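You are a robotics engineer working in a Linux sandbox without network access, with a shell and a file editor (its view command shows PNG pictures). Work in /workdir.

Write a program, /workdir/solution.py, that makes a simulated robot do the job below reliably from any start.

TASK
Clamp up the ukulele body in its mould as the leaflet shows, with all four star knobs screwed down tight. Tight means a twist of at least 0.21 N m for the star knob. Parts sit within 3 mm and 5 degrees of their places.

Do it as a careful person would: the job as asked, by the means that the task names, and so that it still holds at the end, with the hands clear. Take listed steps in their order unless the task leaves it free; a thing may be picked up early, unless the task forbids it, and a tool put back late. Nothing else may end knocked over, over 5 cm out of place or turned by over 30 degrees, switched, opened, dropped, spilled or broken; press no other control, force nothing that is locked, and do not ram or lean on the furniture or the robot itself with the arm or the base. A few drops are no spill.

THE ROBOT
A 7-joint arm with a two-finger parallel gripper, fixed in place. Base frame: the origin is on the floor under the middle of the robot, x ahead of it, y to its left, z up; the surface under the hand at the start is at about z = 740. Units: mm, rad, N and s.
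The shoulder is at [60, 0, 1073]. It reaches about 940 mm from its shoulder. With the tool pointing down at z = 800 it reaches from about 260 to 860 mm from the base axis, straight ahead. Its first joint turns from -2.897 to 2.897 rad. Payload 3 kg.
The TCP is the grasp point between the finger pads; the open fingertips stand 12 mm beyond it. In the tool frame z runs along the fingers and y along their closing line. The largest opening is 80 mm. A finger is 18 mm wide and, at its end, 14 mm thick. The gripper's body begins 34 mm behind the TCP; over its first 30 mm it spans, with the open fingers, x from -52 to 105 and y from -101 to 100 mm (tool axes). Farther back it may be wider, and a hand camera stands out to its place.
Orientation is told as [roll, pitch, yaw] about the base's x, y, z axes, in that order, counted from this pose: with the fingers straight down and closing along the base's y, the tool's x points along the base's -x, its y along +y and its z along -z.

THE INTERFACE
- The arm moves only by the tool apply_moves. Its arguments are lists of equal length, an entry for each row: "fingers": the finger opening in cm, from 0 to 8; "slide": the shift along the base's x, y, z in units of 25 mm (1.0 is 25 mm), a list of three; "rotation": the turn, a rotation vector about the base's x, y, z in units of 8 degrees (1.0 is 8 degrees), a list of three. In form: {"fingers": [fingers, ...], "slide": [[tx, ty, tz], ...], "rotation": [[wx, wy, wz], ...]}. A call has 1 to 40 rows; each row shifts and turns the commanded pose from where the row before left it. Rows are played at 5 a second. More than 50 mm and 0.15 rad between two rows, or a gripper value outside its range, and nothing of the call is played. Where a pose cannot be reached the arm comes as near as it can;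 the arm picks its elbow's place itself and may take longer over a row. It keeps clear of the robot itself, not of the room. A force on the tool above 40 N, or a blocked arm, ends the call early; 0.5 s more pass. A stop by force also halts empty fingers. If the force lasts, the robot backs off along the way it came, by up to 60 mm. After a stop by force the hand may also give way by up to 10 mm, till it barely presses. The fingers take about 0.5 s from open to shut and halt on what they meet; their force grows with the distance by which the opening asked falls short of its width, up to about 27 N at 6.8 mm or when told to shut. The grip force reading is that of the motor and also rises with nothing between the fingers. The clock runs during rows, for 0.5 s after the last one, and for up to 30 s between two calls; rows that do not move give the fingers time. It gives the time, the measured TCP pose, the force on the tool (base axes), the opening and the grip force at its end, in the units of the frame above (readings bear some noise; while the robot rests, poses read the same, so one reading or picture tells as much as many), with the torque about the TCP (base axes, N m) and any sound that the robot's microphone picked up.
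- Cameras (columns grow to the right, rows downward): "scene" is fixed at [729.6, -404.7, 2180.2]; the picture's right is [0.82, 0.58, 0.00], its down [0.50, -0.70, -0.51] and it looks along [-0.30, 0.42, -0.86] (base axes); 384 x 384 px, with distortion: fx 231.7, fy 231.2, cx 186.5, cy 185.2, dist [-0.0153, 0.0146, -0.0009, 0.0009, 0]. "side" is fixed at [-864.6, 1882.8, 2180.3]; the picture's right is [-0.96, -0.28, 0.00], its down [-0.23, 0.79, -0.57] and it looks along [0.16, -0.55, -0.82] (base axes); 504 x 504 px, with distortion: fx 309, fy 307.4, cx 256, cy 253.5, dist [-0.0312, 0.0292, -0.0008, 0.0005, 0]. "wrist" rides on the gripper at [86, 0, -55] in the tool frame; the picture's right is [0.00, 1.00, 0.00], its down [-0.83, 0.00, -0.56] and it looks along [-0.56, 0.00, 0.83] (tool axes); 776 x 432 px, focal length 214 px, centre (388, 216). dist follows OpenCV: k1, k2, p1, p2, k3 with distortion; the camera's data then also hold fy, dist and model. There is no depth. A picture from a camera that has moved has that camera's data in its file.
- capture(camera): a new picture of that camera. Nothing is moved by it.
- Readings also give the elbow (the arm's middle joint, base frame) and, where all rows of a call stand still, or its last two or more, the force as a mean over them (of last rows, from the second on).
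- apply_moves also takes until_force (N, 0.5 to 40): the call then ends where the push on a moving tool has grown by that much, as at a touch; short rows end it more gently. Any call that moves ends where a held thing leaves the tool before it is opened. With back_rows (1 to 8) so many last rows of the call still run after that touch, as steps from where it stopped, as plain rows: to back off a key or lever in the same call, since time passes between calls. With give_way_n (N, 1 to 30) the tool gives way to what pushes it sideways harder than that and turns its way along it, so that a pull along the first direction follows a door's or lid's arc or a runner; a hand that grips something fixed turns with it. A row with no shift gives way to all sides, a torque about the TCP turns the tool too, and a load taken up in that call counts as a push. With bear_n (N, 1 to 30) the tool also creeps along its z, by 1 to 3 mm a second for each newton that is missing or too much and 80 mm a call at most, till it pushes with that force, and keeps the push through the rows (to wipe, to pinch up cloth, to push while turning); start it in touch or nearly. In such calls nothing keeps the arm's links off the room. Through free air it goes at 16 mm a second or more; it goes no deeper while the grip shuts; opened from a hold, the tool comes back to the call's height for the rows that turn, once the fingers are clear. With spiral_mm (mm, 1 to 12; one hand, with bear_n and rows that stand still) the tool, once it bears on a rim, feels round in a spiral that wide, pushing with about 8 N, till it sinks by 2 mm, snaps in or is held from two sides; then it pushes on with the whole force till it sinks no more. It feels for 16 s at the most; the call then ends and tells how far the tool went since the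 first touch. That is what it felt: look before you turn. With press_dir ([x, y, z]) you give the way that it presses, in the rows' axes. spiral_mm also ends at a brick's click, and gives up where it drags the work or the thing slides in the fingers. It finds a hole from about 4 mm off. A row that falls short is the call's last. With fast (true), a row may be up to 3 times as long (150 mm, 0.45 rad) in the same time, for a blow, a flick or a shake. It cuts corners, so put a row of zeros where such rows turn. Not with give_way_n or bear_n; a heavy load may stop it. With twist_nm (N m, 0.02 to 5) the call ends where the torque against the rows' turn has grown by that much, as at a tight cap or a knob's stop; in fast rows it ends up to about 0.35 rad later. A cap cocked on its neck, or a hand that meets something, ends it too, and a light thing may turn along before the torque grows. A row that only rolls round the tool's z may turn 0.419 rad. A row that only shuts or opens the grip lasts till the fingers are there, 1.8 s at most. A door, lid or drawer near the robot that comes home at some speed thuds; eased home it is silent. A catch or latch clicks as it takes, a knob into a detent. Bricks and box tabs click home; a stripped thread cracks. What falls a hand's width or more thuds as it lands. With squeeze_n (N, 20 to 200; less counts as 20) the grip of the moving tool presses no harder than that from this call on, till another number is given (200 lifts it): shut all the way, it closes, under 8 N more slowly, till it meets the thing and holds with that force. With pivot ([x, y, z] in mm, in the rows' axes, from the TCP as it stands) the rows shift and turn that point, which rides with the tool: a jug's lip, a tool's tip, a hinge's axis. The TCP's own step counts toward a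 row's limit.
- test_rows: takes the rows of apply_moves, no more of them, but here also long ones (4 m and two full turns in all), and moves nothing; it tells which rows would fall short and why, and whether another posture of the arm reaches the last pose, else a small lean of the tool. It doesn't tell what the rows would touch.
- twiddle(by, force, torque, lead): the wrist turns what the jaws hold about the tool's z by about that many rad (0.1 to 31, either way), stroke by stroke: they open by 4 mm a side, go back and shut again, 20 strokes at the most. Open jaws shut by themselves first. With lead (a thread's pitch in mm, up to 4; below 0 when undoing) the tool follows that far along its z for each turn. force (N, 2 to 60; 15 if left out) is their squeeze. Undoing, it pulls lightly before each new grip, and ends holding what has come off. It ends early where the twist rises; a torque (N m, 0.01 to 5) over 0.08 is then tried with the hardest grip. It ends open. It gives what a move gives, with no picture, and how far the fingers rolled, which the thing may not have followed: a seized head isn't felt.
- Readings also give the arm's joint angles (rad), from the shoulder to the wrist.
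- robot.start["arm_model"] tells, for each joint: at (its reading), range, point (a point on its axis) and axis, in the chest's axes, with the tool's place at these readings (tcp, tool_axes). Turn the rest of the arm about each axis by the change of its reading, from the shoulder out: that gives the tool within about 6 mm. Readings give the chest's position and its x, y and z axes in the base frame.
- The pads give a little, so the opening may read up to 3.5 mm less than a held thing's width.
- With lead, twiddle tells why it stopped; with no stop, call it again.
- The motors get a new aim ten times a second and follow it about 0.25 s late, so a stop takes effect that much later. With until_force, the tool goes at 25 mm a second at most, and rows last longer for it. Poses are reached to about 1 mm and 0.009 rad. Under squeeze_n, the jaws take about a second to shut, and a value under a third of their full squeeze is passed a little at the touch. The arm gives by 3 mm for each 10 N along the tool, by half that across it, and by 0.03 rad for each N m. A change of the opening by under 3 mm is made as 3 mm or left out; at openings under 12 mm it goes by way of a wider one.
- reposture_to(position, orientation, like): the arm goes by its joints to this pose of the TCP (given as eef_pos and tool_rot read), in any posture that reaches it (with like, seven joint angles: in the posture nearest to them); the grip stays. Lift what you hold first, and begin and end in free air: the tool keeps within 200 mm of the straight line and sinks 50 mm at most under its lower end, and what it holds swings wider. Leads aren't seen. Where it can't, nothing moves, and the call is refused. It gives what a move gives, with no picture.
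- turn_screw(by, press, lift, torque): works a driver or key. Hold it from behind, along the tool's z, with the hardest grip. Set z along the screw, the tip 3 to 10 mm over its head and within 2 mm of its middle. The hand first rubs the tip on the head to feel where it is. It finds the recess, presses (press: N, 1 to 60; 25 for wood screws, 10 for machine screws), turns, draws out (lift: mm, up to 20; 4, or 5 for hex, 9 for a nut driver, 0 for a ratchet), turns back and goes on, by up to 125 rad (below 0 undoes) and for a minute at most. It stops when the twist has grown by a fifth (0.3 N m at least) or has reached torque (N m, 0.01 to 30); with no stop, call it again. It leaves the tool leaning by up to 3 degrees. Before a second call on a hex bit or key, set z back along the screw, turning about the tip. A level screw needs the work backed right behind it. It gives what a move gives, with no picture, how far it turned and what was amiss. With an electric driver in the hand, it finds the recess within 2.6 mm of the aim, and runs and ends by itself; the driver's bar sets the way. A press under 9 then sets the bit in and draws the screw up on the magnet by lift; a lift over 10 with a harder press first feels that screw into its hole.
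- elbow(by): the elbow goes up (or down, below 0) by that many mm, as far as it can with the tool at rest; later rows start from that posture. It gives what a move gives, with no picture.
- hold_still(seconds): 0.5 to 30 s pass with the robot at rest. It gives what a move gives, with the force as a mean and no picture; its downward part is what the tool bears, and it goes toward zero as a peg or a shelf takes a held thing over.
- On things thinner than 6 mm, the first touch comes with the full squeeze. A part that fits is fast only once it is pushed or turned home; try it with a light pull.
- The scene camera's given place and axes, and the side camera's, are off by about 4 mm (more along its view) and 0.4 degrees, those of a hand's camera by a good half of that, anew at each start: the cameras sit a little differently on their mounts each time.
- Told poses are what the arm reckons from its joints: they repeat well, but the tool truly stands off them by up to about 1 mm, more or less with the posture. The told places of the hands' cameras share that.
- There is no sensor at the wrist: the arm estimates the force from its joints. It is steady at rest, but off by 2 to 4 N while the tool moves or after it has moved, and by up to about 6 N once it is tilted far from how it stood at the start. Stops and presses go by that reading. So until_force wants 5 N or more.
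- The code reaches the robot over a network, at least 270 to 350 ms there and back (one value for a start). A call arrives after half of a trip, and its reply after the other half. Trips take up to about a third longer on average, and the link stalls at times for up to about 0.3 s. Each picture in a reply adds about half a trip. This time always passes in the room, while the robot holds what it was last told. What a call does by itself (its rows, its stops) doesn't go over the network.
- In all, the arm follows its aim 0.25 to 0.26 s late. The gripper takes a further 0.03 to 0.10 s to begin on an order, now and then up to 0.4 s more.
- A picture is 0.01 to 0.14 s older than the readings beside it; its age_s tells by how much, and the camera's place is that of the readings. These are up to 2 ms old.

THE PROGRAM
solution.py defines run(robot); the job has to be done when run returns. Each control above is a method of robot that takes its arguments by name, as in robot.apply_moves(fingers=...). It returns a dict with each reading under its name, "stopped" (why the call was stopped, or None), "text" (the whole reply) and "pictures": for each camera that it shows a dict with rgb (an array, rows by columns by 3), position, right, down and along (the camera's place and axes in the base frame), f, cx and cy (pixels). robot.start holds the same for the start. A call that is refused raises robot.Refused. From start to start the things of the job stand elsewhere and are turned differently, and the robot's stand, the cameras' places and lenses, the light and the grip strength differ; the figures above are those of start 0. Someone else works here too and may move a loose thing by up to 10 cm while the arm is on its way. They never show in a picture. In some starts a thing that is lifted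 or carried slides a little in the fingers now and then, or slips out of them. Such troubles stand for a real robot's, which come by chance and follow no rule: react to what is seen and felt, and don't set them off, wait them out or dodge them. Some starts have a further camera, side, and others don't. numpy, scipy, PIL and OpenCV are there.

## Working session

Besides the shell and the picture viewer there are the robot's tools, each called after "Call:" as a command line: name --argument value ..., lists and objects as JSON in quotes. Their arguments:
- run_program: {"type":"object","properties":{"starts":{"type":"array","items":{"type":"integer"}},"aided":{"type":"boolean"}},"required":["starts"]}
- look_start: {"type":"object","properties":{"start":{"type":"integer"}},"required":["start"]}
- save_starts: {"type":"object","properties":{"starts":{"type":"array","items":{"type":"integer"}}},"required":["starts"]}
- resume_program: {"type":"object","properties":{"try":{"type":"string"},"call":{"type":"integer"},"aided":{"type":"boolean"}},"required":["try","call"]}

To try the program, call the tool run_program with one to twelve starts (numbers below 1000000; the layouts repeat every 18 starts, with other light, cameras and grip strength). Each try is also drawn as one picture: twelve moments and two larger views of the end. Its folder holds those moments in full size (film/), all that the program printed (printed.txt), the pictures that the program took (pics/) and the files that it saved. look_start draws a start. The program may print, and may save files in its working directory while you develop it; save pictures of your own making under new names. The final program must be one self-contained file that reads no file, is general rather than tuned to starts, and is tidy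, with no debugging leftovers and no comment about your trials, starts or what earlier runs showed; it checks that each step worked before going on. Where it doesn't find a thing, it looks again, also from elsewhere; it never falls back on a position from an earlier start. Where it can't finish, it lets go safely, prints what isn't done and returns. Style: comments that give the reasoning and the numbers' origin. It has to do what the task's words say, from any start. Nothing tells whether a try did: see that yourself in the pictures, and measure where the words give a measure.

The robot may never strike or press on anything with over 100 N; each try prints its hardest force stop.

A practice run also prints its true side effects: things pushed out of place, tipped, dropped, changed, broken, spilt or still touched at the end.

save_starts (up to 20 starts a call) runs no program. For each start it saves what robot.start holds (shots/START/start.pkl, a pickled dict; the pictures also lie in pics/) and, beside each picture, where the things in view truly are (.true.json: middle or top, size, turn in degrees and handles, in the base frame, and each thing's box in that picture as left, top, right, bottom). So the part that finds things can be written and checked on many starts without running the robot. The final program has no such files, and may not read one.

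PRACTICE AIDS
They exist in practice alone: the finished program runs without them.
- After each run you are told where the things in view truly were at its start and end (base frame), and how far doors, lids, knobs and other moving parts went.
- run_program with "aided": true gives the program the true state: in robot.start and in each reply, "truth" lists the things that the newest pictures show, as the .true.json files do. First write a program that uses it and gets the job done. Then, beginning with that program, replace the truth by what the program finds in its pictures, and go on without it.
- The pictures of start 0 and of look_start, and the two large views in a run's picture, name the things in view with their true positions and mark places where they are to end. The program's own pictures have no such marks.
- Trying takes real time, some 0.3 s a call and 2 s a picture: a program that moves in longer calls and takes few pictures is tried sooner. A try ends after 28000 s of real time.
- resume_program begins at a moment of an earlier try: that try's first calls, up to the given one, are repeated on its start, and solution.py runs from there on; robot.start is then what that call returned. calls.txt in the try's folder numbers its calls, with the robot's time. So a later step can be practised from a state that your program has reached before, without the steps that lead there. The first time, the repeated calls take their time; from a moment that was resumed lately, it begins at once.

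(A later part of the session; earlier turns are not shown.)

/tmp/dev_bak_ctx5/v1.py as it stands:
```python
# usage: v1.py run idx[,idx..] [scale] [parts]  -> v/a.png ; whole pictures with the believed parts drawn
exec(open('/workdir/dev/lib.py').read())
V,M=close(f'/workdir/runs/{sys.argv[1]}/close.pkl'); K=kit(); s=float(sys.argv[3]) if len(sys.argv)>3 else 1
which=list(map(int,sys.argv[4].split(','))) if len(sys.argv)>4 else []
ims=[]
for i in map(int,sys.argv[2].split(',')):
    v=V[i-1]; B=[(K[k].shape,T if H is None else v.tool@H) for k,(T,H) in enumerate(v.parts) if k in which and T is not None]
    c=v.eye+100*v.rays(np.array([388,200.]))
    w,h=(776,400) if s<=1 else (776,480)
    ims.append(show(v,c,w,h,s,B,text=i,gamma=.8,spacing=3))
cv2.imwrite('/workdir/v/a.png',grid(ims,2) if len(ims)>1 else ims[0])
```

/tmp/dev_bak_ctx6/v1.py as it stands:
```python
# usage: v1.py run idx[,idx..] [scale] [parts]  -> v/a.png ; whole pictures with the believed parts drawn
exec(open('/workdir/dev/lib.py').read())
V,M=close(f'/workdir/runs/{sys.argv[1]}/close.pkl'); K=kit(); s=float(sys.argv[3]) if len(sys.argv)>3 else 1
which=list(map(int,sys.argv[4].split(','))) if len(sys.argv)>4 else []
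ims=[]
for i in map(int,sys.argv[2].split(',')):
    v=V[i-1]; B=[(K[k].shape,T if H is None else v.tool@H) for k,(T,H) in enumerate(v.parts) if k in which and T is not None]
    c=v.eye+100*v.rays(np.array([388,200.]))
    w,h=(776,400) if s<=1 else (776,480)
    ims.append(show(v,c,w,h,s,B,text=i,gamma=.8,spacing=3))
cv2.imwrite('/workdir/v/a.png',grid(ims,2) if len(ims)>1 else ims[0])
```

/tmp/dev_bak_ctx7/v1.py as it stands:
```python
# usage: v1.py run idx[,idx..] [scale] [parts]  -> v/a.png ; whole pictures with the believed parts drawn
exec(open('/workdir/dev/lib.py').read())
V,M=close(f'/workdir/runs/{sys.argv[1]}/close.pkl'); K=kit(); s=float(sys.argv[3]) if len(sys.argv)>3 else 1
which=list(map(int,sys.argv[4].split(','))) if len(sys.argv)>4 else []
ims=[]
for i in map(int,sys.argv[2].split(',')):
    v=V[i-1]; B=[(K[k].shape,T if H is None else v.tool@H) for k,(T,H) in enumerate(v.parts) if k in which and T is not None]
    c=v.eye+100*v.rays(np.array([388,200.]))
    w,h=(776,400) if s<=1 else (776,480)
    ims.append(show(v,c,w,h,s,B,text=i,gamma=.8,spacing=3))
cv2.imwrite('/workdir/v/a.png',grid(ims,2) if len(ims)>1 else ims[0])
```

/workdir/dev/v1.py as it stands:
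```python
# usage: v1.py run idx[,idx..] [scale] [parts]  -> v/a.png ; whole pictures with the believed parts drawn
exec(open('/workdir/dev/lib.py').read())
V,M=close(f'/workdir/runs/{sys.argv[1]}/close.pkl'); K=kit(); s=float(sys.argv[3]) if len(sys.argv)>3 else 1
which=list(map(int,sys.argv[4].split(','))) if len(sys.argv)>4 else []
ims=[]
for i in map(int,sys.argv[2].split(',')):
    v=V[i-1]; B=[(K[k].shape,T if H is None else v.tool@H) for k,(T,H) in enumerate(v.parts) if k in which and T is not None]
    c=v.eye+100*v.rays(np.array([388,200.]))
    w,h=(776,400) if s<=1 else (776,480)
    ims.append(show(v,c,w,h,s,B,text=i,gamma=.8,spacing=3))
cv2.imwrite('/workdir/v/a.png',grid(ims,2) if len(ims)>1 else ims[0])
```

```bash
cd /workdir; cat dev/c_parts.py dev/c_zkit.py; sed -n 264,268p runs/032_start48/calls.txt | cut -c1-600
```

```text
# ----------------------------------------------------------------------------
# The kit, as measured from pictures. The mould's frame has its origin under the
# mould's middle at floor level, y towards TAIL and x towards the clamp bars.
# A part's own origin is its middle; sides and soundboard share the cavity's x, y.
# ----------------------------------------------------------------------------
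BENCH, BOARD, FLOOR, RIM = 740.0, 752.7, 762.4, 798.2      # tops of bench, workboard, cavity floor, mould
PIN_TOP, RIM_PIN_TOP, STUD_TOP = 776.4, 823.0, 846.0
THREAD, PITCH = 5.7, 1.0      # a knob slips down its M6 stud to this height above its seat
SIDE_TOP = FLOOR + 50
BAR_TOP = SIDE_TOP + 2.5 + 16
LEDGES = np.array([FLOOR, RIM, SIDE_TOP + 2.5, BAR_TOP])      # where a thing may come to lie in or on the mould
BOARD_X, BOARD_Y = (-138.0, 232.0), 460.0
STUDS = [(x, y) for y in (56.0, -74.0) for x in (103.0, -103.0)]
NECK_PIN, TAIL_PIN, WAIST_PINS, RIM_PINS = -100.1, 104.1, -26.4, 134.0
# Half of the cavity's outline, from neck to tail.
CAVITY_POINTS = [(0, -117.2), (19.9, -116.4), (39.6, -111.5), (52.9, -102.9), (60.3, -89.9), (62.2, -77),
                 (60.3, -61.2), (54.4, -44.3), (51.1, -25), (54.7, -8.3), (64.7, 8), (76.3, 26.8), (83.2, 44.6),
                 (84.7, 60), (81.9, 78), (72.3, 95.4), (57.3, 107.3), (39.8, 113.6), (20, 116.6), (0, 117.2)]
POCKETS = [(50.6, -80.0), (43.2, -8.0), (73.3, 55.0)]      # inner end (x) and middle (y) of each


def body_outline(outwards=0.0, n=48):
    """The cavity's outline moved outwards; points 0 to n are its +x half."""
    half = np.array(CAVITY_POINTS, float)
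    loop = np.vstack([half, half[-2::-1] * [-1, 1]])
    t = np.r_[0, np.cumsum(np.linalg.norm(np.diff(loop, axis=0), axis=1))]
    spline, s = CubicSpline(t, loop, bc_type="periodic"), np.linspace(0, t[-1], 2 * n, endpoint=False)
    return spline(s) + outwards * unit(spline(s, 1))[:, ::-1] * [1, -1]


def mould_shape():
    cavity = body_outline()
    shape = [Prism(rectangle(-118, 118, -152, 152), BOARD, RIM, holes=[cavity], lines="t"),
             Prism(cavity, BOARD, FLOOR, lines="")]
    shape += [Prism(circle(x, y, 6, 8), RIM, STUD_TOP, lines="u") for x, y in STUDS]
    shape += [Prism(circle(0, y, 6, 8), RIM, RIM_PIN_TOP, lines="") for y in (-RIM_PINS, RIM_PINS)]
    pins = [(0, NECK_PIN), (0, TAIL_PIN), (25, WAIST_PINS), (-25, WAIST_PINS)]
    return shape + [Prism(circle(x, y, 4, 8), FLOOR, PIN_TOP, lines="") for x, y in pins]


def side_shape(hand):
    """A bent side for the +x (hand 1) or -x (hand -1) half: 2.4 thick, 0.5 inside the cavity."""
    outer, inner = body_outline(-0.5)[:49], body_outline(-2.9)[:49]
    outer[[0, -1], 0] = inner[[0, -1], 0] = 0.5
    shape = [Prism(np.vstack([outer, inner[::-1]]) * [hand, 1], -25, 25)]
    for x, y in POCKETS:
        for y0, y1, top in ((y - 7.5, y - 4, 23.9), (y + 4, y + 7.5, 23.9), (y - 4, y + 4, 14.4)):
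            wall = np.interp([y0, y1], inner[:, 1], inner[:, 0]) + 0.5
            outline = np.array([[x, y0], [wall[0], y0], [wall[1], y1], [x, y1]])
            shape.append(Prism(outline * [hand, 1], 8.2, top, lines="t" if top > 20 else ""))
    return shape


def soundboard_shape():
    half = body_outline(1.2)[:49]
    half = half[half[:, 0] > 15]
    half = np.vstack([[12, -145], [12, -118.1], half, [12, 118.1], [12, 145]])
    holes = [circle(0, -44, 44, 28), circle(0, RIM_PINS, 6.6, 12), circle(0, -RIM_PINS, 6.6, 12)]
    return [Prism(np.vstack([half, half[::-1] * [-1, 1]]), -1.25, 1.25, holes=holes, lines="t")]


MOULD = mould_shape()
WORKBOARD = [box(*BOARD_X, -BOARD_Y, BOARD_Y, BENCH, BOARD)]
SOUNDBOARD = soundboard_shape()
BAR = [brick(234, 24, 16, holes=[circle(-103, 0, 7.8, 12), circle(103, 0, 7.8, 12)])]
WASHER = [Prism(circle(0, 0, 22, 24), -1.5, 1.5, holes=[circle(0, 0, 6.6, 12)], lines="t")]

NECK_BLOCK = [brick(43.6, 21.7, 49, holes=[circle(0, 0, 6.6, 12)])]
TAIL_BLOCK = [brick(35.8, 14, 49, holes=[circle(0, 0, 6.4, 12)])]
SPREADER = [brick(95.6, 18.6, 24, holes=[circle(x, 0, 7, 12) for x in (-25, 25)])]
LOBES = 13.6 + 1.6 * np.cos(np.arange(36) * np.pi / 3)      # six lobes, one of them on the x axis
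KNOB = [Prism(circle(0, 0, 2, 36) * LOBES[:, None], -2, 9.5, holes=[circle(0, 0, 6.2, 12)]),
        Prism(circle(0, 0, 15.2), -9.5, -2, holes=[circle(0, 0, 6.2, 12)], lines="bu")]

# The hand, in the tool's frame. Its shadow is drawn a little large, to mask it in pictures.
HAND_SHADOW_FRAME = pose(R=np.c_[Y, Z, X])


def hand_shadow(opening):
    finger = np.array([[-1, 13], [15.5, 13], [16, -6], [30, -26], [32, -60], [4, -60], [4, -28], [8, -22],
                       [6, -10], [-1, -10]]) + [opening / 2, 0]
    return [Prism(finger, -10.5, 10.5), Prism(finger * [-1, 1], -10.5, 10.5), box(-104, 104, -100, -34, -22, 22)]


# The workboard has fixed rests for bars, braces, soundboard and washers. Those of the soundboard
# are drawn 1.5 low, because a fingertip has to come right down to one of them.
BAR_HOMES = [flat(x, 0, 786.7, np.pi / 2) for x in (157, 209)]
WASHER_HOMES = [flat(-58 + 70 * k, 382, 764.2) for k in range(4)]
RESTS = ([box(x - 17, x + 17, y - 8, y + 8, BOARD, 778.7, lines="t") for x in (157, 209) for y in (-70, 70)]
         + [box(x - 4, x + 4, -440, -416, BOARD, 760.8, lines="t") for x in (-81, 15, 112.5, 181.5)]
         + [box(135, 159, y - 4, y + 4, BOARD, 760.8, lines="t") for y in (-375, -315)]
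         + [box(x - 5, x + 5, 233, 303, BOARD, 765.1, lines="t") for x in (-38, 62)]
         + [Prism(circle(*T[:2, 3], 10), BOARD, 762.7, lines="t") for T in WASHER_HOMES])

# The leaflet is an A3 card that leans back at 62 degrees on a prop. It is a prism on its side:
# LEAFLET_FRAME takes it to a level frame under the middle of its foot, x towards its back.
LEAFLET = [Prism([[0, 2.5], [1, 2], [140, 264], [139, 264.5]], -210, 210),
           Prism([[2, 2], [190, 0], [140, 262]], -209, 209, lines="")]
LEAFLET_FRAME = pose(R=np.c_[X, Z, -Y])


# ----------------------------------------------------------------------------
# The parts: where each waits, where it belongs and how it is held
# ----------------------------------------------------------------------------
class Grip:
    """The tool's pose in a part's frame, the width between the pads, and how much it is disliked.
    In a grip that is `askew` the part may turn as the pads close on it."""

    def __init__(self, at, closing, width, approach=-Z, cost=0.0, askew=False):
        y = unit(closing)
        self.T, self.width, self.cost = pose(at, np.c_[np.cross(y, approach), y, approach]), width, cost
        # Room for a millimetre or two of error on each side; under 12 mm the jaws take a detour.
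        self.before, self.after = max(13, width + 8), max(13, width + 5)
        # The pads give by up to 3.5 mm.
        self.askew, self.least = askew, 1.0 if askew else max(width / 2, width - 5)


def from_above(at, closing, width, cost=0.0, leans=(0,)):
    """Grips from above with the camera on either side, leaning about the closing line."""
    return [Grip(at, side * np.array(closing, float), width, rot(unit(closing) * deg(lean)) @ -Z, cost + abs(lean) / 10)
            for side in (1, -1) for lean in leans]


def all_round(T, size, axis):
    """Grips on two opposite faces of a box at T, from every direction and on any patch of them."""
    closing, u, v = np.roll(T[:3, :3].T, -axis, 0)
    half = np.roll(size, -axis) / 2

    def face(across):
        return np.array([a * u + b * v for a in across(half[1]) for b in across(half[2])])

    samples, grips = face(lambda h: np.linspace(-h, h, int(h) + 3)), []
    # On a small face the pad's middle may well lie beyond the edge. A long part held far from its middle swings.
    patches = face(lambda h: np.linspace(-1, 1, 5) * (h + 3.5 if h < 8 else h if h < 60 else 30))
    for angle, patch in itertools.product(deg([a + b for a in range(0, 360, 90) for b in (0, 18, 36, 45, 54, 72)]), patches):
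        approach = rot(closing * angle) @ u
        # A pad is 18 mm square with its middle 3 mm beyond the TCP. It needs a span to hold a part against turning.
        local = (samples - patch) @ np.c_[np.cross(closing, approach), approach]
        under = local[np.abs(local).max(1) < 8]
        span = np.linalg.norm(np.ptp(under, axis=0)) if len(under) else 0
        if span > 6:
            at, cost = T[:3, 3] + patch - 3 * approach, 12 / span + np.linalg.norm(patch) / 40
            grips += [Grip(at, side * closing, size[axis], approach, cost) for side in (1, -1)]
    return grips


def turns(count, over=False):
    """The turns about z, and the flips, that leave a part looking the same."""
    return np.array([pose(R=rot(Z * 2 * np.pi * k / count) @ flip)
                     for k in range(count) for flip in ([np.eye(3), rot(X * np.pi)] if over else [np.eye(3)])])


class Part(Thing):
    """`home` (its rest on the workboard, if it has one) and `seat` are in the mould's frame. `depth` is
    how far it slides from meeting its pins or pocket to its seat, `over` the height at which it is clear
    of all. `grips` serve to seat it. `ups` are its directions that may point up when it lies loose, and
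    `faces` the boxes (pose, size, closing axis) by which it can be turned over."""

    def __init__(self, name, shape, home, seat, twins, grips, depth, over, ups=(Z,), faces=()):
        super().__init__(name, shape)
        self.home, self.seat, self.twins, self.grips = home, seat, twins, grips
        self.depth, self.over, self.ups, self.faces = depth, over, ups, faces
        self.radius = np.linalg.norm(self.high - self.low) / 2
        self.middle = (self.low + self.high) / 2
        self.held = None      # its pose in the tool's frame while it is in the hand
        self.last_seen = None      # its pose before it went missing

    def holds(self):
        """The grips that serve to move it about on the bench: those in which the open hand is clear of it."""
        return self.grips + [grip for face in self.faces for grip in all_round(*face)
                             if nearest(carry(inv(grip.T), self.skin), hand_boxes(grip.before)) > 2.5]

    def centre(self, T=None):
        return carry(self.T if T is None else T, self.middle)

    def strays(self, T, other):
        """How far each corner of the part at T is from its place at another pose."""
        corners = np.where(CORNERS, self.low, self.high)
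        return carry(T, corners) - carry(other, corners)

    def stances(self, ups, step):
        """The part resting on the origin, with each of these directions up and turned by steps of about `step`."""
        count, kept = 12 * int(np.ceil(np.pi / 6 / step)), np.zeros((0, 3, 3))
        for up, k in itertools.product(ups, range(count)):
            R = rot(Z * 2 * np.pi * k / count) @ Rotation.align_vectors([Z], [up])[0].as_matrix()
            # The trace tells the angle between two rotations: twins of a kept one are left out.
            if np.einsum("kij,tij->kt", kept, R @ self.twins[:, :3, :3]).max(initial=0) < 1 + 2 * np.cos(3 / count):
                kept = np.vstack([kept, R[None]])
        return [pose(-R @ self.middle * [1, 1, 0] - Z * self.bottom(pose(R=R)), R) for R in kept]


LEANS = (0, -12, 12, -24, 24)


def side(hand):
    wall = body_outline(-1.7, 240)[:241] * [hand, 1]

    def on_wall(y):
        """A frame in the wall, with its x across it."""
        k = np.argmin(np.abs(wall[:, 1] - y))
        along = wall[k + 1] - wall[k - 1]
        return flat(*wall[k], 0, np.arctan2(-along[0], along[1]))

    # Held by its wall between two pockets, near its centre of mass. 14 mm of it stand out of the mould.
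    grips = [g for y, cost in ((10, 0), (20, 2), (-32, 8))
             for g in from_above(carry(on_wall(y), 26.5 * Z), on_wall(y)[:3, 0], 2.4, cost)]
    home = flat(0, -285, BOARD + 25, -np.pi / 2) @ flat(15 * hand, -1.1, 0)
    # It may topple onto its two bouts or its two ends. Near the ends its wall is upright even then.
    return Part("bent side", side_shape(hand), home, flat(0, 0, FLOOR + 25), turns(1), grips, RIM - FLOOR, 55,
                (Z, unit([-hand, 0.167, 0]), hand * X, -Z),
                [(on_wall(y), (2.4, 16, 50), 0) for y in (-115.4, -109, -45, 15, 100, 112, 115.4)])


def block(name, shape, y):
    # The fingers sit off the middle, away from the wall, and high, to keep the hand's body above the studs.
    size = 2 * shape[0].high
    grips = [g for off in (-4.5, 4.5) for g in from_above((0, off, 26.5), X, size[0], 0, LEANS)]
    return Part(name, shape, None, flat(0, y, FLOOR + 24.5), turns(2, True), grips, PIN_TOP - FLOOR, 62,
                (Z, Y, X), [(pose(), size, axis) for axis in range(3)])


def spreader():
    return Part("waist spreader", SPREADER, None, flat(0, WAIST_PINS, FLOOR + 12), turns(2, True),
                from_above((0, 0, 12), Y, 18.6, 0, LEANS), PIN_TOP - FLOOR, 62,
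                (Z, Y, X), [(pose(), 2 * SPREADER[0].high, axis) for axis in (1, 2)])


def brace(name, length, home, y):
    # The fingertips stay just above the rests. At the medium brace's middle the neck block is in their way.
    grips = [g for off in (0, -34, 34) for g in from_above((off, 0, 8.5), Y, 7, abs(off) / 20, LEANS)]
    return Part(name, [brick(length, 7, 10)], home, flat(0, y, SIDE_TOP - 5.6), turns(2, True), grips, 9.5, 20,
                (Z, Y, X), [(pose(), (length, 7, 10), axis) for axis in (1, 2)])


def soundboard():
    # One finger goes into the sound hole and the other to the waist, where the two edges are nearest.
    # Each flat pad bridges a hollow edge and so stands off it a little. A rest runs under the hole's
    # edge, so the fingertips end level with the underside; higher still if it lies on the bare bench.
    grips = []
    for hand, (z, cost) in itertools.product((1, -1), ((10.5, 0), (11.7, 3))):
        closing = unit([hand * 52.7, 11.5, 0])
        grips += from_above(np.array([0, -44, z]) + 37.4 * closing, closing, 34.6, cost)
    return Part("soundboard", SOUNDBOARD, flat(32, 268, 767.9, np.pi / 2), flat(0, 0, SIDE_TOP + 1.25), turns(1),
                grips, RIM_PIN_TOP - SIDE_TOP, 18)


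def bar(home, y):
    # The second grip keeps the hand's body higher, where the leaflet stands close.
    grips = from_above((0, 0, 7.5), Y, 24) + from_above((0, 0, 12), Y, 24, 0.7)
    return Part("clamp bar", BAR, home, flat(0, y, BAR_TOP - 8), turns(2, True), grips, STUD_TOP - BAR_TOP + 16, 40,
                (Z, Y, X), [(pose(), 2 * BAR[0].high, axis) for axis in (1, 2)])


def washer(home, x, y):
    # The second grip is for a washer that has fallen flat on the bench.
    grips = from_above((0, 0, 9), Y, 22, 0, (0, -18, 18)) + from_above((0, 0, 11.4), Y, 22, 2)
    return Part("washer", WASHER, home, flat(x, y, BAR_TOP + 1.5), turns(12), grips, STUD_TOP - BAR_TOP, 24)


def knob(x, y):
    # Best held on two lobes a side. Beside the workboard's edge it may have to be held askew, or high up.
    grips = [g for spin, width, cost in ((90, 26.8, 0), (0, 30.4, 0.7), (15, 29.5, 1), (-15, 29.5, 1))
             for z, more in ((8, 0), (12.5, 0.7), (16.5, 2)) for g in from_above(z * Z, rot(Z * deg(spin)) @ X, width, cost + more)]
    grips += from_above(8 * Z, Y, 26.8, 0, (-24, 24))
    # It may lie on its top, on two lobes, or slant on two lobes and the boss. It is turned over by two lobes' tips.
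    return Part("star knob", KNOB, None, flat(x, y, BAR_TOP + 3 + 9.5), turns(6), grips,
                STUD_TOP - BAR_TOP - 3, 22, (Z, Y, -Z, unit([0, 0.8, 0.6])), [(pose(3.75 * Z), (30.4, 2, 11.5), 0)])


def kit():
    """All parts, in the leaflet's order."""
    return ([side(1), side(-1), block("neck block", NECK_BLOCK, NECK_PIN), block("tail block", TAIL_BLOCK, TAIL_PIN),
             spreader(), brace("long brace", 160.5, flat(-33, -428, 765.8), 55),
             brace("short brace", 100, flat(147, -345, 765.8, np.pi / 2), -8),
             brace("medium brace", 115, flat(147, -428, 765.8), -80), soundboard(),
             bar(BAR_HOMES[0], 56), bar(BAR_HOMES[1], -74)]
            + [washer(home, *stud) for home, stud in zip(WASHER_HOMES, STUDS)] + [knob(*stud) for stud in STUDS])


264 579.7 s capture
265 581.5 s apply_moves
266 584.0 s apply_moves
267 585.2 s apply_moves
268 587.4 s apply_moves
```

```bash
cd /workdir; python3 dev/v1.py 032_start48 64,65 1 8; grep -h "plan soundboard" runs/0[23]*/log.txt | cut -c1-150 | sort | awk '{$1="";$2="";$3="";print}' | sort | uniq -c | sort -rn | head -20; grep -h -A6 "plan soundboard" runs/0[23]*/log.txt | grep "STOP\|gripped" | cut -c1-170 | head -50
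```

```text
      2    plan soundboard stops 0 cost 3.57 grip [-36.54 -36.03 10.5 ] [-0.98 0.21 0. ] tilt [0. 0.]
      1    plan soundboard stops 0 cost 4.37 grip [ 36.54 -36.03 10.5 ] [-0.98 -0.21 -0. ] tilt [0. 0.]
      1    plan soundboard stops 0 cost 4.36 grip [ 36.54 -36.03 10.5 ] [-0.98 -0.21 -0. ] tilt [0. 0.]
      1    plan soundboard stops 0 cost 4.33 grip [ 36.54 -36.03 10.5 ] [-0.98 -0.21 -0. ] tilt [0. 0.]
      1    plan soundboard stops 0 cost 4.23 grip [-36.54 -36.03 10.5 ] [-0.98 0.21 0. ] tilt [0. 0.]
      1    plan soundboard stops 0 cost 4.21 grip [ 36.54 -36.03 10.5 ] [-0.98 -0.21 -0. ] tilt [0. 0.]
      1    plan soundboard stops 0 cost 4.09 grip [-36.54 -36.03 10.5 ] [-0.98 0.21 0. ] tilt [0. 0.]
      1    plan soundboard stops 0 cost 3.93 grip [-36.54 -36.03 10.5 ] [-0.98 0.21 0. ] tilt [0. 0.]
      1    plan soundboard stops 0 cost 3.64 grip [-36.54 -36.03 10.5 ] [-0.98 0.21 0. ] tilt [0. 0.]
      1    plan soundboard stops 0 cost 3.51 grip [-36.54 -36.03 10.5 ] [-0.98 0.21 0. ] tilt [0. 0.]
      1    plan soundboard stops 0 cost 3.47 grip [-36.54 -36.03 10.5 ] [-0.98 0.21 0. ] tilt [0. 0.]
      1    plan soundboard stops 0 cost 3.41 grip [-36.54 -36.03 10.5 ] [-0.98 0.21 0. ] tilt [0. 0.]
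      1    plan soundboard stops 0 cost 3.31 grip [ 36.54 -36.03 10.5 ] [-0.98 -0.21 -0. ] tilt [0.15 0. ]
      1    plan soundboard stops 0 cost 2.22 grip [-36.54 -36.03 10.5 ] [-0.98 0.21 0. ] tilt [5.33 0. ]
[49 c217 207s]   gripped 35.4 [-0.5 -1.5  0.1] [ 0.35 -0.04  0.24  0.1   0.35 -0.05]
[68 c312 447s]   gripped 34.9 [-1.7  0.3  1.2] [-0.34  0.9   0.28  0.03 -0.09  0.28]
[60 c275 378s]   gripped 35.3 [-2.9  0.6 -1.4] [-0.    0.64  0.32  0.16  0.04 -0.27]
[70 c331 627s]   gripped 35.3 [0.9 1.  4.4] [ 0.31  0.15  0.21  0.27  0.18 -0.1 ]
[177 c632 1347s]   gripped 35.2 [-1.1  0.1  1.7] [-0.48 -0.02  1.05  0.06  0.04 -0.  ]
[60 c258 543s]   gripped 35.3 [ 0.5 -0.9  2.3] [ 0.42  0.05  0.61 -0.06  0.02  0.01]
[70 c324 458s]   gripped 35.3 [-1.1 -1.   2.7] [ 0.04  0.94  0.33  0.16  0.13 -0.22]
[76 c324 493s]   gripped 35.3 [-1.4 -0.9  1.2] [ 0.05 -0.29  0.52  0.07  0.18 -0.02]
[80 c341 538s]   gripped 35.3 [-1.  -1.1  1.5] [ 0.23 -0.33 -0.45 -0.07  0.08  0.09]
[144 c633 1655s]   gripped 35.3 [-0.5 -0.2  1. ] [ 0.39  0.43  0.47  0.12 -0.13  0.09]
[148 c650 1682s]   gripped 35.3 [ 0.  -1.9  1. ] [ 0.04  0.11  0.51 -0.01  0.05  0.06]
[70 c321 467s]   gripped 35.0 [2.  0.9 1.1] [ 0.15 -0.26  0.06  0.28  0.25 -0.29]
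[53 c239 346s]   gripped 35.0 [-0.8  0.6  2.8] [ 0.38 -0.35  0.86 -0.15 -0.26  0.02]
[65 c298 436s]   gripped 35.3 [0.3 0.1 2.7] [ 0.19  0.25  0.68 -0.06 -0.23 -0.  ]
[64 c266 359s]    STOP apply_moves stopped in row 7: the force on the tool passed its limit at 40 N (the readings are from after the stop); the commanded pose is now the 
[64 c267 361s]   gripped 35.0 [-0.8  0.6 -0.8] [ 0.41 -0.75  0.44  0.11  0.19  0.04]
```

View /workdir/v/a.png

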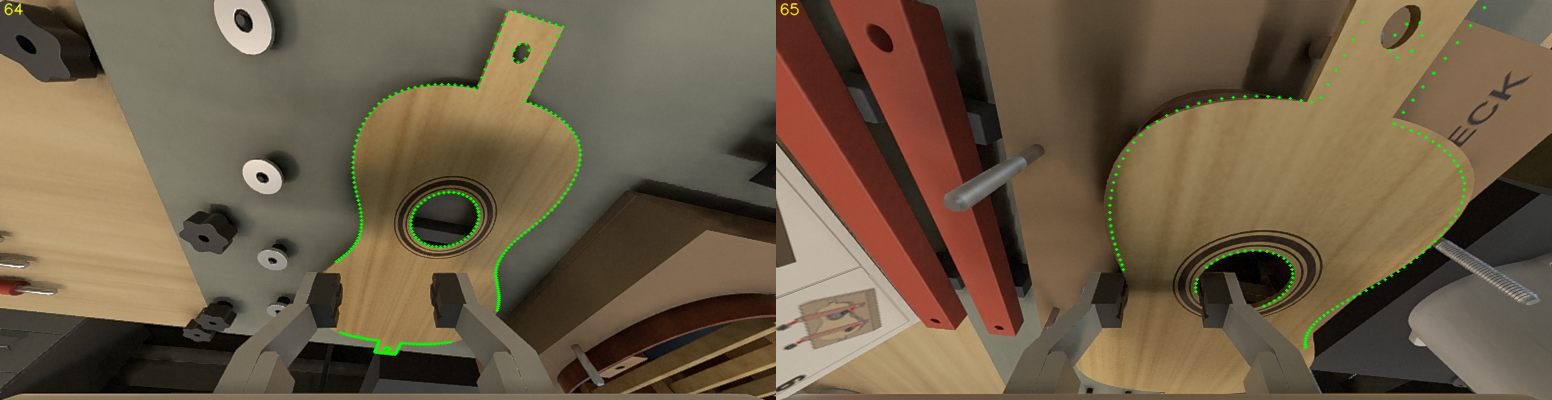

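```bash
cd /workdir; grep -h "STOP" runs/0[23]*/log.txt | sed 's/.*STOP//; s/row [0-9]*/row N/; s/\[.*//; s/at [0-9.]* N/at X N/' | cut -c1-120 | sort | uniq -c | sort -rn | head; grep -H "passed its limit" runs/0[12-3]*/log.txt | cut -c1-60,100-260 | tail -20
```

```text
    103  apply_moves stopped in row N: the force on the tool changed by as much as was asked; the commanded pose now lies on the
     11  apply_moves stopped in row N: the held thing left the tool; the commanded pose is now the measured one 
      2  apply_moves stopped in row N: the force on the tool passed its limit at X N (the readings are from after the stop); the
      1  apply_moves stopped in row N: the arm was blocked; the commanded pose is now the measured one 
runs/029_start7/log.txt:[293 c1252 2784s]    STOP apply_moveol passed its limit at 40 N (the readings are from after the stop); the commanded pose is now the measured one [144.4, 421.8, 780.2] [-2.3, -1.5, 4.1]
runs/029_start7/log.txt:[293 c1252 2784s] TROUBLE stopped ins limit at 40 N (the readings are from after the stop); the commanded pose is now the measured one 14.0 [-77.36 175.5  780.2 ] dest at 40 N | stopped in row 2: t
runs/032_start48/log.txt:[64 c266 359s]    STOP apply_moves  passed its limit at 40 N (the readings are from after the stop); the commanded pose is now the measured one [496.2, 273.8, 779.3] [-0.5, 0.4, -0.2]
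```

```bash
cd /workdir; cat dev/f_plan.py dev/f_find.py
```

```text
# ----------------------------------------------------------------------------
# Planning how a part gets to its seat
# ----------------------------------------------------------------------------
def backed(tool, by):
    return shifted(tool, -by * tool[:3, 2])


class Move:
    """Takes a part, seen as lying at `start`, with a grip and brings it to `end`."""

    def __init__(self, cost, grip, start, end):
        self.cost, self.grip, self.start, self.end = cost, grip, start, end


class Planner:
    """A part that lies badly is first set down in one of the `staged` poses and taken anew: leaning the
    hand one way to take it and the other way to set it down turns it over by up to a right angle."""
    HOVER = 50.0      # the hand closes in on a part from this far
    DROP = 2.5        # where the hand can't get lower, a part may be let go this far above a free spot

    def __init__(self, chain, space, part, seat, staged, balked):
        self.chain, self.space, self.part, self.seat, self.staged = chain, space, part, seat, functools.cache(staged)
        self.balked, self.known = balked, {}

    def slant_cost(self, tools):
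        """Beyond 57 degrees, or 40 about its own x, the hand's body would be on the bench. Leaning out
        of the arm's plane takes much turning of the wrist."""
        down, rolled = -tools[..., 2, 2], np.abs(tools[..., 2, 1])
        aside = np.abs(np.sum(tools[..., :3, 2] * unit(np.cross(Z, tools[..., :3, 3] - self.chain.shoulder)), -1))
        fine = (down > 0.54) & (rolled < 0.65) & (self.chain.slack(tools) > 2)
        return np.where(fine, 2 * (1 - down) + 2 * rolled + 0.5 * aside, np.inf)

    def room_cost(self, tool, opening):
        """Grows as the hand nears things and the joints their ends; infinite where it won't do, or has failed twice."""
        if sum(np.all(np.less(apart(tool, T), (4, 0.12))) for T in self.balked) > 1:
            return np.inf
        clear = self.space.hand_clear(tool, opening)
        q = self.chain.posture(tool) if clear > 0.8 else None
        if q is None or self.chain.posture(backed(tool, self.HOVER)) is None:
            return np.inf
        clear = min([clear, self.space.balls_clear(self.chain.balls(q)) - 5]
                    + [self.space.hand_clear(backed(tool, by), opening) for by in (12, 28, self.HOVER)])
        joints = 0.3 / max(q[3] - 0.3, 0.1) + 0.1 / self.chain.fold_left(q) + 0.2 / self.chain.roll_left(q) + 0.5 * abs(q[4])
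        return 3 / clear + joints if clear > 0.8 else np.inf

    def easiest(self, poses, costs, tool, opening):
        """The cheapest of the first three poses of the part at which the hand can be with this grip."""
        found = []
        if np.any(costs < np.inf):      # the bench alone rules out most poses, and is quickly tested
            costs = np.where(self.space.over_ground(poses @ tool, hand_boxes(opening)) > 0.8, costs, np.inf)
        for k in np.argsort(costs):
            if np.isinf(costs[k]) or len(found) == 3:
                break
            cost = costs[k] + self.room_cost(poses[k] @ tool, opening)
            found += [(cost, poses[k])] if cost < np.inf else []
        return min(found, key=lambda f: f[0], default=(np.inf, None))

    def resting(self, tool, opening):
        """Where to put the part down with the tool at this pose in its frame, or None."""
        ends = np.reshape([S @ self.part.twins for S in self.staged()], (-1, 4, 4))
        for drop in (self.DROP, 3 * self.DROP, 8 * self.DROP):
            poses = pose(drop * Z) @ ends
            end = self.easiest(poses, self.slant_cost(poses @ tool) + 3 * (np.abs(ends[:, 2, 2]) < 0.9), tool, opening)[1]
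            if end is not None:
                return raised(end, -drop)

    def arrivals(self, stops):
        """The grips and the end poses for the first move of a way with that many stops, the least cost
        of each pair of them, and a store for the best end of each grip."""
        if stops not in self.known:
            grips, ends = self.part.grips, [(self.seat, 0.0)]
            if stops:
                onward = [(S, self.way(S, stops - 1, 2)) for S in self.staged()]
                grips, ends = self.part.holds, [(raised(S, self.DROP), move.cost) for S, move in onward if move]
            later = np.repeat([cost for _, cost in ends], len(self.part.twins))
            ends = np.reshape([S @ self.part.twins for S, _ in ends], (-1, 4, 4))
            self.known[stops] = grips, ends, np.array([self.slant_cost(ends @ grip.T) + later for grip in grips]), {}
        return self.known[stops]

    def way(self, T, stops, enough=10):
        """The first move of a way from T to the seat with that many stops, or None."""
        grips, ends, leaving, best = self.arrivals(stops)
        starts, found = T @ self.part.twins, []
        taking = self.slant_cost(starts @ np.array([grip.T for grip in grips])[:, None])
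        least = [grip.cost for grip in grips] + taking.min(1) + leaving.min(1, initial=np.inf)
        for k in np.argsort(least)[:np.sum(least < np.inf)]:
            if k not in best:
                best[k] = self.easiest(ends, leaving[k], grips[k].T, grips[k].after)
            more, end = best[k]
            if end is not None:
                cost, start = self.easiest(starts, taking[k], grips[k].T, grips[k].before)
                if start is not None:
                    found.append(Move(grips[k].cost + cost + more, grips[k], start, raised(end, -self.DROP * (stops > 0))))
            if len(found) == enough:
                break
        return min(found, key=lambda move: move.cost, default=None)

    def takeable(self, T):
        """Whether any proper grip gets at the part."""
        starts = T @ self.part.twins
        return any(self.easiest(starts, self.slant_cost(starts @ grip.T), grip.T, grip.before)[1] is not None
                   for grip in self.part.holds)

    def leaning(self, point):
        """The hand at a point, leaning out from the robot as it must far out or next to the leaflet."""
        bearing = np.arctan2(point[1], point[0] - self.chain.shoulder[0])
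        leans = [rot(Z * bearing) @ rot(deg([aside, -out, 0])) for out in (0, 8, 15, 22, 30, 38, 46)
                 for aside in (0, -12, 12, -24, 24, -36, 36)]
        return np.array([pose(point, lean @ rot(Z * deg(spin)) @ DOWN) for lean in leans for spin in range(0, 360, 10)])

    def askew_grip(self, T, cloud, tool):
        """What comes between the pads with the hand at `tool`, as a grip; None if too little does."""
        part, local = self.part, inv(T) @ tool
        # The pads have to meet two faces that the jaws can span, within the angle at which they hold by friction.
        size = part.high - part.low
        square = np.abs(local[:3, 1]) * (size < 60)
        skew = np.arccos(min(1, square.max()))
        if skew > deg(35):
            return None
        x, y, z = carry(inv(tool), cloud).T
        passed, under = (np.abs(x) < 11) & (z < 14), (np.abs(x) < 8) & (np.abs(z - 3) < 8)
        # A pad that doesn't reach some way down its face would only push the part off.
        firm = y[under & (z < 7)]
        if not len(firm) or np.ptp(firm) < 0.88 * size[square.argmax()] or z[passed].min() < -25 or np.ptp(y[passed]) > 68:
            return None
        cells = len(np.unique(np.round(x[under] / 3) + 10 * np.round(z[under] / 3)))      # 36 fill a pad
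        at = local[:3, 3] + local[:3, 1] * (y[passed].min() + y[passed].max()) / 2
        # The wider the whole part is along the closing line, the more it swings as the pads square it up.
        cost = 40 / cells + 4 * skew + (np.linalg.norm(at - part.middle) + np.ptp(y)) / 20
        return Grip(at, local[:3, 1], np.ptp(y[passed]), local[:3, 2], cost, True) if cells > 7 else None

    def anyhow(self, T):
        """A move that fetches a part which no proper grip gets at, or None."""
        part, options = self.part, []
        cloud = carry(T, np.vstack([prism.skin(2.5) for prism in part.shape]))
        along = np.arange(-36, 37, 12)
        along = along[np.abs(along) < part.radius - 12, None] * np.eye(3)[np.argmax(part.high - part.low)]
        for point, back in itertools.product(carry(T, part.middle + along), (0, 6, 12, 20)):
            tools = self.leaning(point)
            tools[:, :3, 3] -= back * tools[:, :3, 2]
            tools[:, 2, 3] += np.maximum(0, 2 - self.space.over_ground(tools, hand_boxes(40)))
            grips = [self.askew_grip(T, cloud, tool) for tool in tools[self.slant_cost(tools) < np.inf]]
            options += [(grip.cost + self.slant_cost(T @ grip.T), grip) for grip in grips if grip]
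        found = []
        for cost, grip in sorted(options, key=lambda option: option[0]):
            cost += self.room_cost(T @ grip.T, grip.before) if cost < np.inf else 0
            end = self.resting(grip.T, grip.after) if cost < np.inf else None
            found += [Move(cost, grip, T, end)] if end is not None else []
            if len(found) == 25:
                break
        return min(found, key=lambda move: move.cost, default=None)

    def presses(self, T):
        """Grips that don't close: the hand leans outwards with the lower edges of its fingertips on the part's top."""
        part = self.part
        top = np.r_[part.centre(T)[:2], carry(T, part.skin)[:, 2].max()]
        bearing = np.arctan2(top[1], top[0] - self.chain.shoulder[0])
        long = np.linalg.svd(carry(T, part.skin)[:, :2] - top[:2], full_matrices=False)[2][0]
        for opening, along, aside, lean in itertools.product((56, 26, 13, 0), range(-32, 33, 8), deg(np.arange(-20, 21, 5)), (34, 42)):
            R = rot(Z * (bearing + aside)) @ rot(Y * deg(-lean)) @ rot(Z * np.pi) @ DOWN
            tool = pose(top + along * np.r_[long, 0] - R @ [-9, 0, 12], R)
            under = carry(tool, [(-9, side * (opening / 2 + 7), 12) for side in (1, -1)]) - 3 * Z
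            if np.sum(part.shape[0].depths(carry(inv(T), under)) > 2.5) == 2 and self.room_cost(tool, opening) < np.inf:
                local = inv(T) @ tool
                yield Grip(local[:3, 3], local[:3, 1], opening, local[:3, 2])

    def dragging(self, T):
        """For a part too far out for any grip: a move that slides it towards where one gets at it, or None."""
        part, chain = self.part, self.chain
        steps = np.array(list(itertools.product(range(-100, 101, 10), range(-100, 101, 10), deg(np.arange(-40, 41, 5)))))
        ends = np.array([nudged(T, np.r_[x, y, 0, 0, 0, turn]) for x, y, turn in steps])
        grips = (part.twins[:, None] @ np.array([grip.T for grip in part.holds])).reshape(-1, 4, 4)
        tools = T @ grips
        grips = grips[(np.abs(tools[:, 2, 1]) < 0.1) & (tools[:, 2, 2] < -0.79) & (tools[:, 2, 3] > part.bottom(T) + 14)]
        now, *reach = [min(chain.slack(end @ grips).max(initial=-1000), 30) for end in [T, *ends]]
        gain, options = np.array(reach) - now, []
        for grip in self.presses(T):
            # The longer the way and the further apart the fingertips, the better it turns with them.
            slack, way = chain.slack(ends @ grip.T), np.linalg.norm(steps[:, :2], axis=1)
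            score = gain + np.minimum(slack, 10) - 0.1 * way - 200 * np.abs(steps[:, 2]) / (grip.width + 14)
            options += [(score[k], k, grip) for k in np.flatnonzero((slack > 3) & (gain > 10))]

        @functools.cache
        def free(k):
            """Whether the way is free, and the end isn't a place that is in reach but hemmed in."""
            return (all(self.space.thing_clear(part, raised(P, 6)) > 3 for P in [ends[k]] + between(ends[k], T, 10)[:-2])
                    and (reach[k] < 3 or self.takeable(ends[k])))

        for score, k, grip in sorted(options, key=lambda option: -option[0]):
            if (free(k) and self.space.hand_clear(ends[k] @ grip.T, grip.width) > 8
                    and all(self.room_cost(P @ grip.T, grip.width) < np.inf for P in between(T, ends[k], 30)[::-1])):
                say('drag', score, steps[k], now, reach[k], grip.width, grip.T[:3, 3], chain.slack(np.array([T, ends[k]]) @ grip.T), np.degrees(np.arccos(-(T @ grip.T)[2, 2])))  #DBG
                return Move(-score, grip, T, ends[k])


# ----------------------------------------------------------------------------
# Finding things whose place isn't known
# ----------------------------------------------------------------------------
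def find_leaflet(views, mould, others):
    """Tries places behind the workboard for the one where the card's front is paler (bluer) just
    within its border than just outside it. Returns the fitted pose, or None."""
    up = unit([139, 0, 262])
    flank = np.linspace(10, 280, 12)[:, None] * up
    border = np.vstack([np.linspace(-200, 200, 16)[:, None] * Y, flank + 210 * Y, flank - 210 * Y]) + 2.5 * Z
    inwards = np.repeat([up, -Y, Y], [16, 12, 12], 0)
    spots = np.array([(x, y, BENCH) for x in range(190, 440, 6) for y in range(-220, 260, 8)])
    masks = [view.clear_of(view.hand() + others) for view in views]
    best, found = 0.45, None      # the drawings on the card score up to 0.43, its border 0.55 and more
    for yaw in deg(np.arange(-30, 31, 2)):
        total, count = 0, 0
        for view, mask in zip(views, masks):
            inner, outer = (view.project(carry(mould, spots[:, None] + (border + by * inwards) @ rot(Z * yaw).T))
                            for by in (5, -7))
            seen = lookup(mask, inner) * lookup(mask, outer)
            step = lookup(view.image[..., 2], inner) - lookup(view.image[..., 2], outer)
            total, count = total + np.sum(np.tanh(step / 60) * seen, 1), count + seen.sum(1)
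        score = total / (count + 15)
        if score.max() > best:
            best, found = score.max(), mould @ flat(*spots[score.argmax()], yaw) @ LEAFLET_FRAME
    if found is not None:
        return fit(views, LEAFLET, found, [10, 10, 0.3, 0, 0, 0.05], others, spacing=8)[0]


def find_mould(view):
    """The mould's likeliest pose in one picture, and how well the picture bears it out."""
    spots = np.mgrid[-100:900:12, -800:800:12, 0:1].reshape(3, -1).T.astype(float)
    stances = [flat(0, 0, 0, yaw) for yaw in deg(np.arange(0, 360, 6))]
    guesses = sweep([Grain(view)], MOULD[:1], stances, spots, 12, 12)
    # The two ends look alike from afar, so each guess is tried the other way round too.
    return max((fit([view], MOULD, T @ twin, [20, 20, 5, 0, 0, 0.1], reaches=(10, 8, 5, 3, 2), spacing=5)
                for T in guesses for twin in turns(2)), key=lambda found: found[1], default=(None, 0))


def slants(part, tolerance):
    """The directions that may point up in a leaning part, so many that no corner's height changes by
    much more than the tolerance from one to the next. Nothing here props a part up by over 110 mm."""
    z, angle = np.linspace(-1, 1, 1500), 2.4 * np.arange(1500)      # a spiral, evenly over the sphere
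    ups = np.c_[np.sqrt(1 - z * z) * np.cos(angle), np.sqrt(1 - z * z) * np.sin(angle), z]
    # A thin part is taken as thicker, so that its roll is tried in steps too.
    corners = np.where(CORNERS, -1, 1) * np.maximum(part.high - part.middle, 1.8 * tolerance)
    ups, kept = np.vstack([part.ups, ups[np.ptp(ups @ part.skin.T, axis=1) < 110]]), []
    while len(ups):
        kept.append(ups[0])
        twins = part.twins[:, :3, :3] @ ups[0]
        ups = ups[np.abs((ups[:, None] - twins) @ corners.T).max(2).min(1) > tolerance]
    return kept


class Finder:
    """Looks for parts in a set of views, among the things that are known."""

    def __init__(self, views, known, space):
        self.views, self.space = views, space
        self.others = [(thing.screen, thing.T) for thing in known]
        floor, standing = ([(t.shape, t.T) for t in known if t.done == done] for done in (True, False))
        self.grains = [Grain(view, standing, floor) for view in views]

    def spots(self, centres, radius, cell):
        """Places to lie on, a cell apart within a radius of the centres: on the bench, and at each level of the
        work in the mould. Those that most views don't see are left out."""
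        xy = np.array(centres)[:, :2]
        (x0, y0), (x1, y1) = xy.min(0) - radius, xy.max(0) + radius + 1
        spots = np.mgrid[x0:x1:cell, y0:y1:cell, 0:1].reshape(3, -1).T
        spots = spots[cdist(spots[:, :2], xy).min(1) <= radius]
        on_mould = self.space.on_mould(spots)
        spots = np.vstack([(spots + self.space.level(spots)[:, None] * Z)[~on_mould]] + [spots[on_mould] + z * Z for z in LEDGES])
        return spots[2 * sum(~hidden_by(self.others, spots + 15 * Z, view.eye) for view in self.views) >= len(self.views)]

    def places(self, part, centres, radius, most):
        """The likeliest places of a part that lies flat, by a coarse sweep."""
        cell, places = np.clip(part.radius / 8, 4, 6.5), []
        stances = part.stances(part.ups, 1.7 * cell / part.radius)
        for T in sweep(self.grains, part.shape[:2], stances, self.spots(centres, radius, cell), cell, 8 * most):
            if all(np.linalg.norm(part.centre(T) - place) > 20 for place in places):
                places.append(part.centre(T))
        return places[:most]

    def oddities(self, centres, radius, most):
        """The places where most looks like an unknown thing, whatever its shape and slant."""
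        points, places = self.spots(centres, radius, 5) + 12 * Z, []
        if len(points):
            corners, shown = np.sum([grain.corners(points, 10) for grain in self.grains], 0)
            score = corners / (shown + 1)
            while len(places) < most and score.max() > 0.12:      # bare bench stays under that
                places.append(points[score.argmax()])
                score[np.linalg.norm(points - places[-1], axis=1) < 30] = 0
        return places

    def lying(self, part, place):
        """(rating, pose) of a part that lies flat near a place."""
        cell = np.clip(part.radius / 20, 2.5, 5)
        stances, spots = part.stances(part.ups, 1.7 * cell / part.radius), self.spots([place], 8 * cell, cell)
        return [self.rate(part, T) for T in sweep(self.grains, part.shape[:2], stances, spots, cell, 4)]

    def leaning(self, part, place):
        """The same for a part that leans any way, perhaps on top of something."""
        cell = np.clip(part.radius / 12, 3.5, 9)
        stances, spots = part.stances(slants(part, 2 * cell), 2 * cell / part.radius), self.spots([place], max(10 * cell, 1.1 * part.radius), cell)
        spots = np.vstack([spots + k * cell * Z for k in ((0, 1) if part.radius < 45 else (0, 2, 4))])
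        spots = spots[np.unique(np.round(spots / cell), axis=0, return_index=True)[1]]
        return [self.rate(part, T) for T in sweep(self.grains, part.shape[:2], stances, spots, cell, 12)]

    def rate(self, part, T):
        """Fits a guess. What is sunk into the bench or stuck in another thing is an illusion."""
        T, share = fit(self.views, part.shape, T, [4, 4, 4, 0.15, 0.15, 0.15], self.others,
                       (5, 3, 2, 1.5) if part.radius < 45 else (12, 8, 8, 5, 3, 2, 1.5), max(1.5, part.radius / 25))
        return share - 0.05 * max(0, self.space.sunk(part, T) - 2), T
```

```bash
cd /workdir; grep -rho "hardest at [0-9]* N" runs/*/log.txt runs/*/printed.txt 2>/dev/null | sort | uniq -c; grep -rho "passed its limit at [0-9]* N" runs/*/log.txt runs/*/printed.txt | sort | uniq -c; grep -n -B14 -A10 "doesn't go in" runs/032_start43/log.txt | cut -c1-200 | sed -n 1,90p
```

```text
      1 hardest at 40 N
      4 passed its limit at 40 N
173-[79 c367 516s]   enter 0 stopped in row 2:  [ 0.2 -0.7  0.2] heights -1.54 -0.11 [ 1.39 -0.1  30.28  0.1   0.34 -0.06]
174-[80 c373 529s]   held [-1.49 -0.02 -0.13] [-0.04  0.56 -0.14] 0.96 23.4
175-[80 c373 529s]   enter 1.0 None [1.8 0.2 5.6] heights -1.39 0.04 [ 1.89 -0.6  30.43 -0.21  0.33  0.07]
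176-[81 c379 542s]   held [-3.96 -0.01 -0.2 ] [ 0.    0.69 -0.02] 0.94 23.4
177-[81 c379 542s]   enter 1.5 None [1.1 0.  5.8] heights -0.9 0.01 [ 4.31 -0.07 30.65 -0.09  0.21 -0.42]
178-[82 c385 556s]   held [-1.72 -0.   -0.05] [-0.08  0.6   0.01] 0.94 23.4
179-[82 c385 556s]   enter 1.0 None [-1.5 -1.7  9.2] heights -1.08 0.19 [ 2.69 -0.59 30.65  0.1   0.3   0.2 ]
180-[83 c391 571s]   held [-1.19 -0.02 -0.12] [-0.06  0.69 -0.02] 0.93 23.4
181-[83 c391 571s]   enter 2.0 None [ 1.8 -0.4  7.6] heights -1.24 -0.07 [ 2.47 -0.5  30.44 -0.42  0.24 -0.26]
182-[84 c397 584s]   held [-2.01 -0.01 -0.03] [-0.15  0.4   0.01] 0.9 23.4
183-[84 c397 584s]   enter 1.5 None [ 1.  -0.9  4.5] heights -1.25 -0.17 [ 2.78 -0.48 30.39 -0.21  0.24 -0.26]
184-[84 c401 598s]    STOP apply_moves stopped in row 2: the force on the tool changed by as much as was asked; the commanded pose now lies on the row's line, as far along as the tool got [369.8, 290.
185-[85 c403 600s]   held [-1.48 -0.   -0.11] [-0.18  0.16  0.01] 0.89 23.4
186-[85 c403 600s]   enter 2.5 stopped in row 2:  [-0.1  0.2 -0.3] heights -0.98 0.16 [ 2.63 -1.55 30.69  0.48  0.23 -0.17]
187:[85 c404 601s] TROUBLE the clamp bar doesn't go in 23.4 [-10.39 -75.56 867.  ] 0] | joints allow a turn about the tool's z of: [2.094, -3.665] | chest position: [0.0, 0.0, 1072.9] | chest axes: [[
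188-[86 c408 605s]   held [-0.39 -0.03 -0.04] [-0.16 -0.08  0.01] 0.91 23.4
189-[86 c410 606s]   set down None [-0.9  0.  -0.2] [ 0.01 -0.56  0.31  0.08  0.03 -0.02]
190-[87 c414 607s]   refit clamp bar [ 1.55 -1.32 -0.69  0.09 -0.01 -0.31] 0.82
191-[87 c414 607s] plan clamp bar stops 0 cost 2.41 grip [ 0.  0. 12.] [0. 1. 0.] tilt [0. 0.]
192-[88 c417 609s]   refit clamp bar [ 0.86  0.46 -0.83  0.01 -0.06 -0.04] 0.84
193-[88 c420 611s]   gripped 23.4 [-0.4  0.7  1. ] [-0.36  0.44 -0.07  0.04  0.31 -0.21]
194-[89 c424 614s]   held [-0.03 -0.06 -0.08] [-0.08  0.13 -0.27] 0.95 23.4
195-[89 c424 614s]   mould [-0.12 -0.02 -0.06] [ 0.01 -0.01  0.01] 0.95
196-[90 c428 619s]   held [-3.32 -0.02 -0.1 ] [-0.32  1.85  0.14] 0.92 23.4
197-[90 c428 619s]   enter 0 None [ 1.5 -0.2  1.6] heights -7.52 0.81 [ 2.97 -0.37 27.74  0.41  2.   -0.23]
198-[91 c434 630s]   held [13.01  0.04 -0.7 ] [0.3  1.84 0.18] 0.84 23.4
199-[91 c434 630s]   enter 1.0 None [0.6 0.3 1.2] heights -7.74 1.47 [-13.    -0.61  27.97  -0.17   2.24  -0.32]
200-[92 c440 644s]   held [ 1.68 -0.01 -0.5 ] [0.05 0.77 0.01] 0.96 23.4
201-[92 c440 644s]   enter 1.5 None [1.1 0.1 9. ] heights -1.07 0.29 [-0.89 -0.13 30.71 -0.17  0.31  0.18]
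202-[93 c446 665s]   held [ 0.26  0.01 -0.24] [-0.02  0.21  0.01] 0.97 23.4
203-[93 c446 665s]   enter 1.0 None [-0.6  0.6  7.2] heights -0.98 0.23 [ 0.32 -0.25 30.73 -0.03  0.3  -0.1 ]
204-[94 c452 681s]   held [ 0.38 -0.02 -0.26] [-0.08  0.35  0.03] 0.96 23.4
205-[94 c452 681s]   enter 2.0 None [ 0.7 -0.5  9.1] heights -0.9 0.18 [ 0.36 -0.93 30.74 -0.24  0.24  0.13]
206-[95 c458 697s]   held [-0.06  0.   -0.17] [-0.1   0.4  -0.01] 0.97 23.4
207-[95 c458 697s]   enter 1.5 None [ 1.  -0.3  4. ] heights -0.97 0.41 [ 0.11 -0.28 30.82  0.43  0.29 -0.32]
208-[96 c464 718s]   held [-0.42  0.02 -0.23] [ 0.23  0.63 -0.03] 0.96 23.4
209-[96 c464 718s]   enter 2.5 None [ 1.5 -0.7  7.8] heights -1.15 0.14 [ 1.42 -1.12 30.59 -0.26  0.29  0.16]
210:[96 c465 721s] TROUBLE the clamp bar doesn't go in 23.4 [ 11.96 -73.84 864.1 ] 8] | joints allow a turn about the tool's z of: [2.094, -4.363] | chest position: [0.0, 0.0, 1072.9] | chest axes: [[
211-[97 c469 727s]   held [ 0.39  0.01 -0.09] [ 0.06 -0.05 -0.01] 0.98 23.4
212-[97 c471 728s]   set down None [-1.2  0.1  0.5] [ 0.47 -0.02  0.11  0.07  0.06  0.21]
213-[98 c475 730s]   refit clamp bar [-1.38 -2.02 -1.08 -0.01  0.02  0.18] 0.97
214-[98 c475 730s] plan clamp bar stops 0 cost 4.1 grip [0.  0.  7.5] [0. 1. 0.] tilt [0. 0.]
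215-[99 c478 732s]   refit clamp bar [-0.3   0.03 -0.87  0.07 -0.07 -0.03] 0.97
216-[99 c481 734s]   gripped 23.8 [ 0.6 -0.2  0.8] [-0.26  0.13 -0.13  0.26  0.15  0.12]
217-[100 c485 740s]   held [-0.06 -0.06 -0.45] [-0.09  0.49  0.09] 0.95 23.8
218-[100 c485 740s]   mould [0.33 0.13 0.09] [ 0.13 -0.05 -0.05] 0.95
219-[101 c489 745s]   held [-0.02  0.   -0.07] [ 0.01  0.2  -0.01] 0.97 23.8
220-[101 c489 745s]   enter 0 None [1.9 1.1 1.2] heights -3.2 -2.77 [ 0.62  0.76 28.11  0.02 -0.1  -0.33]
```

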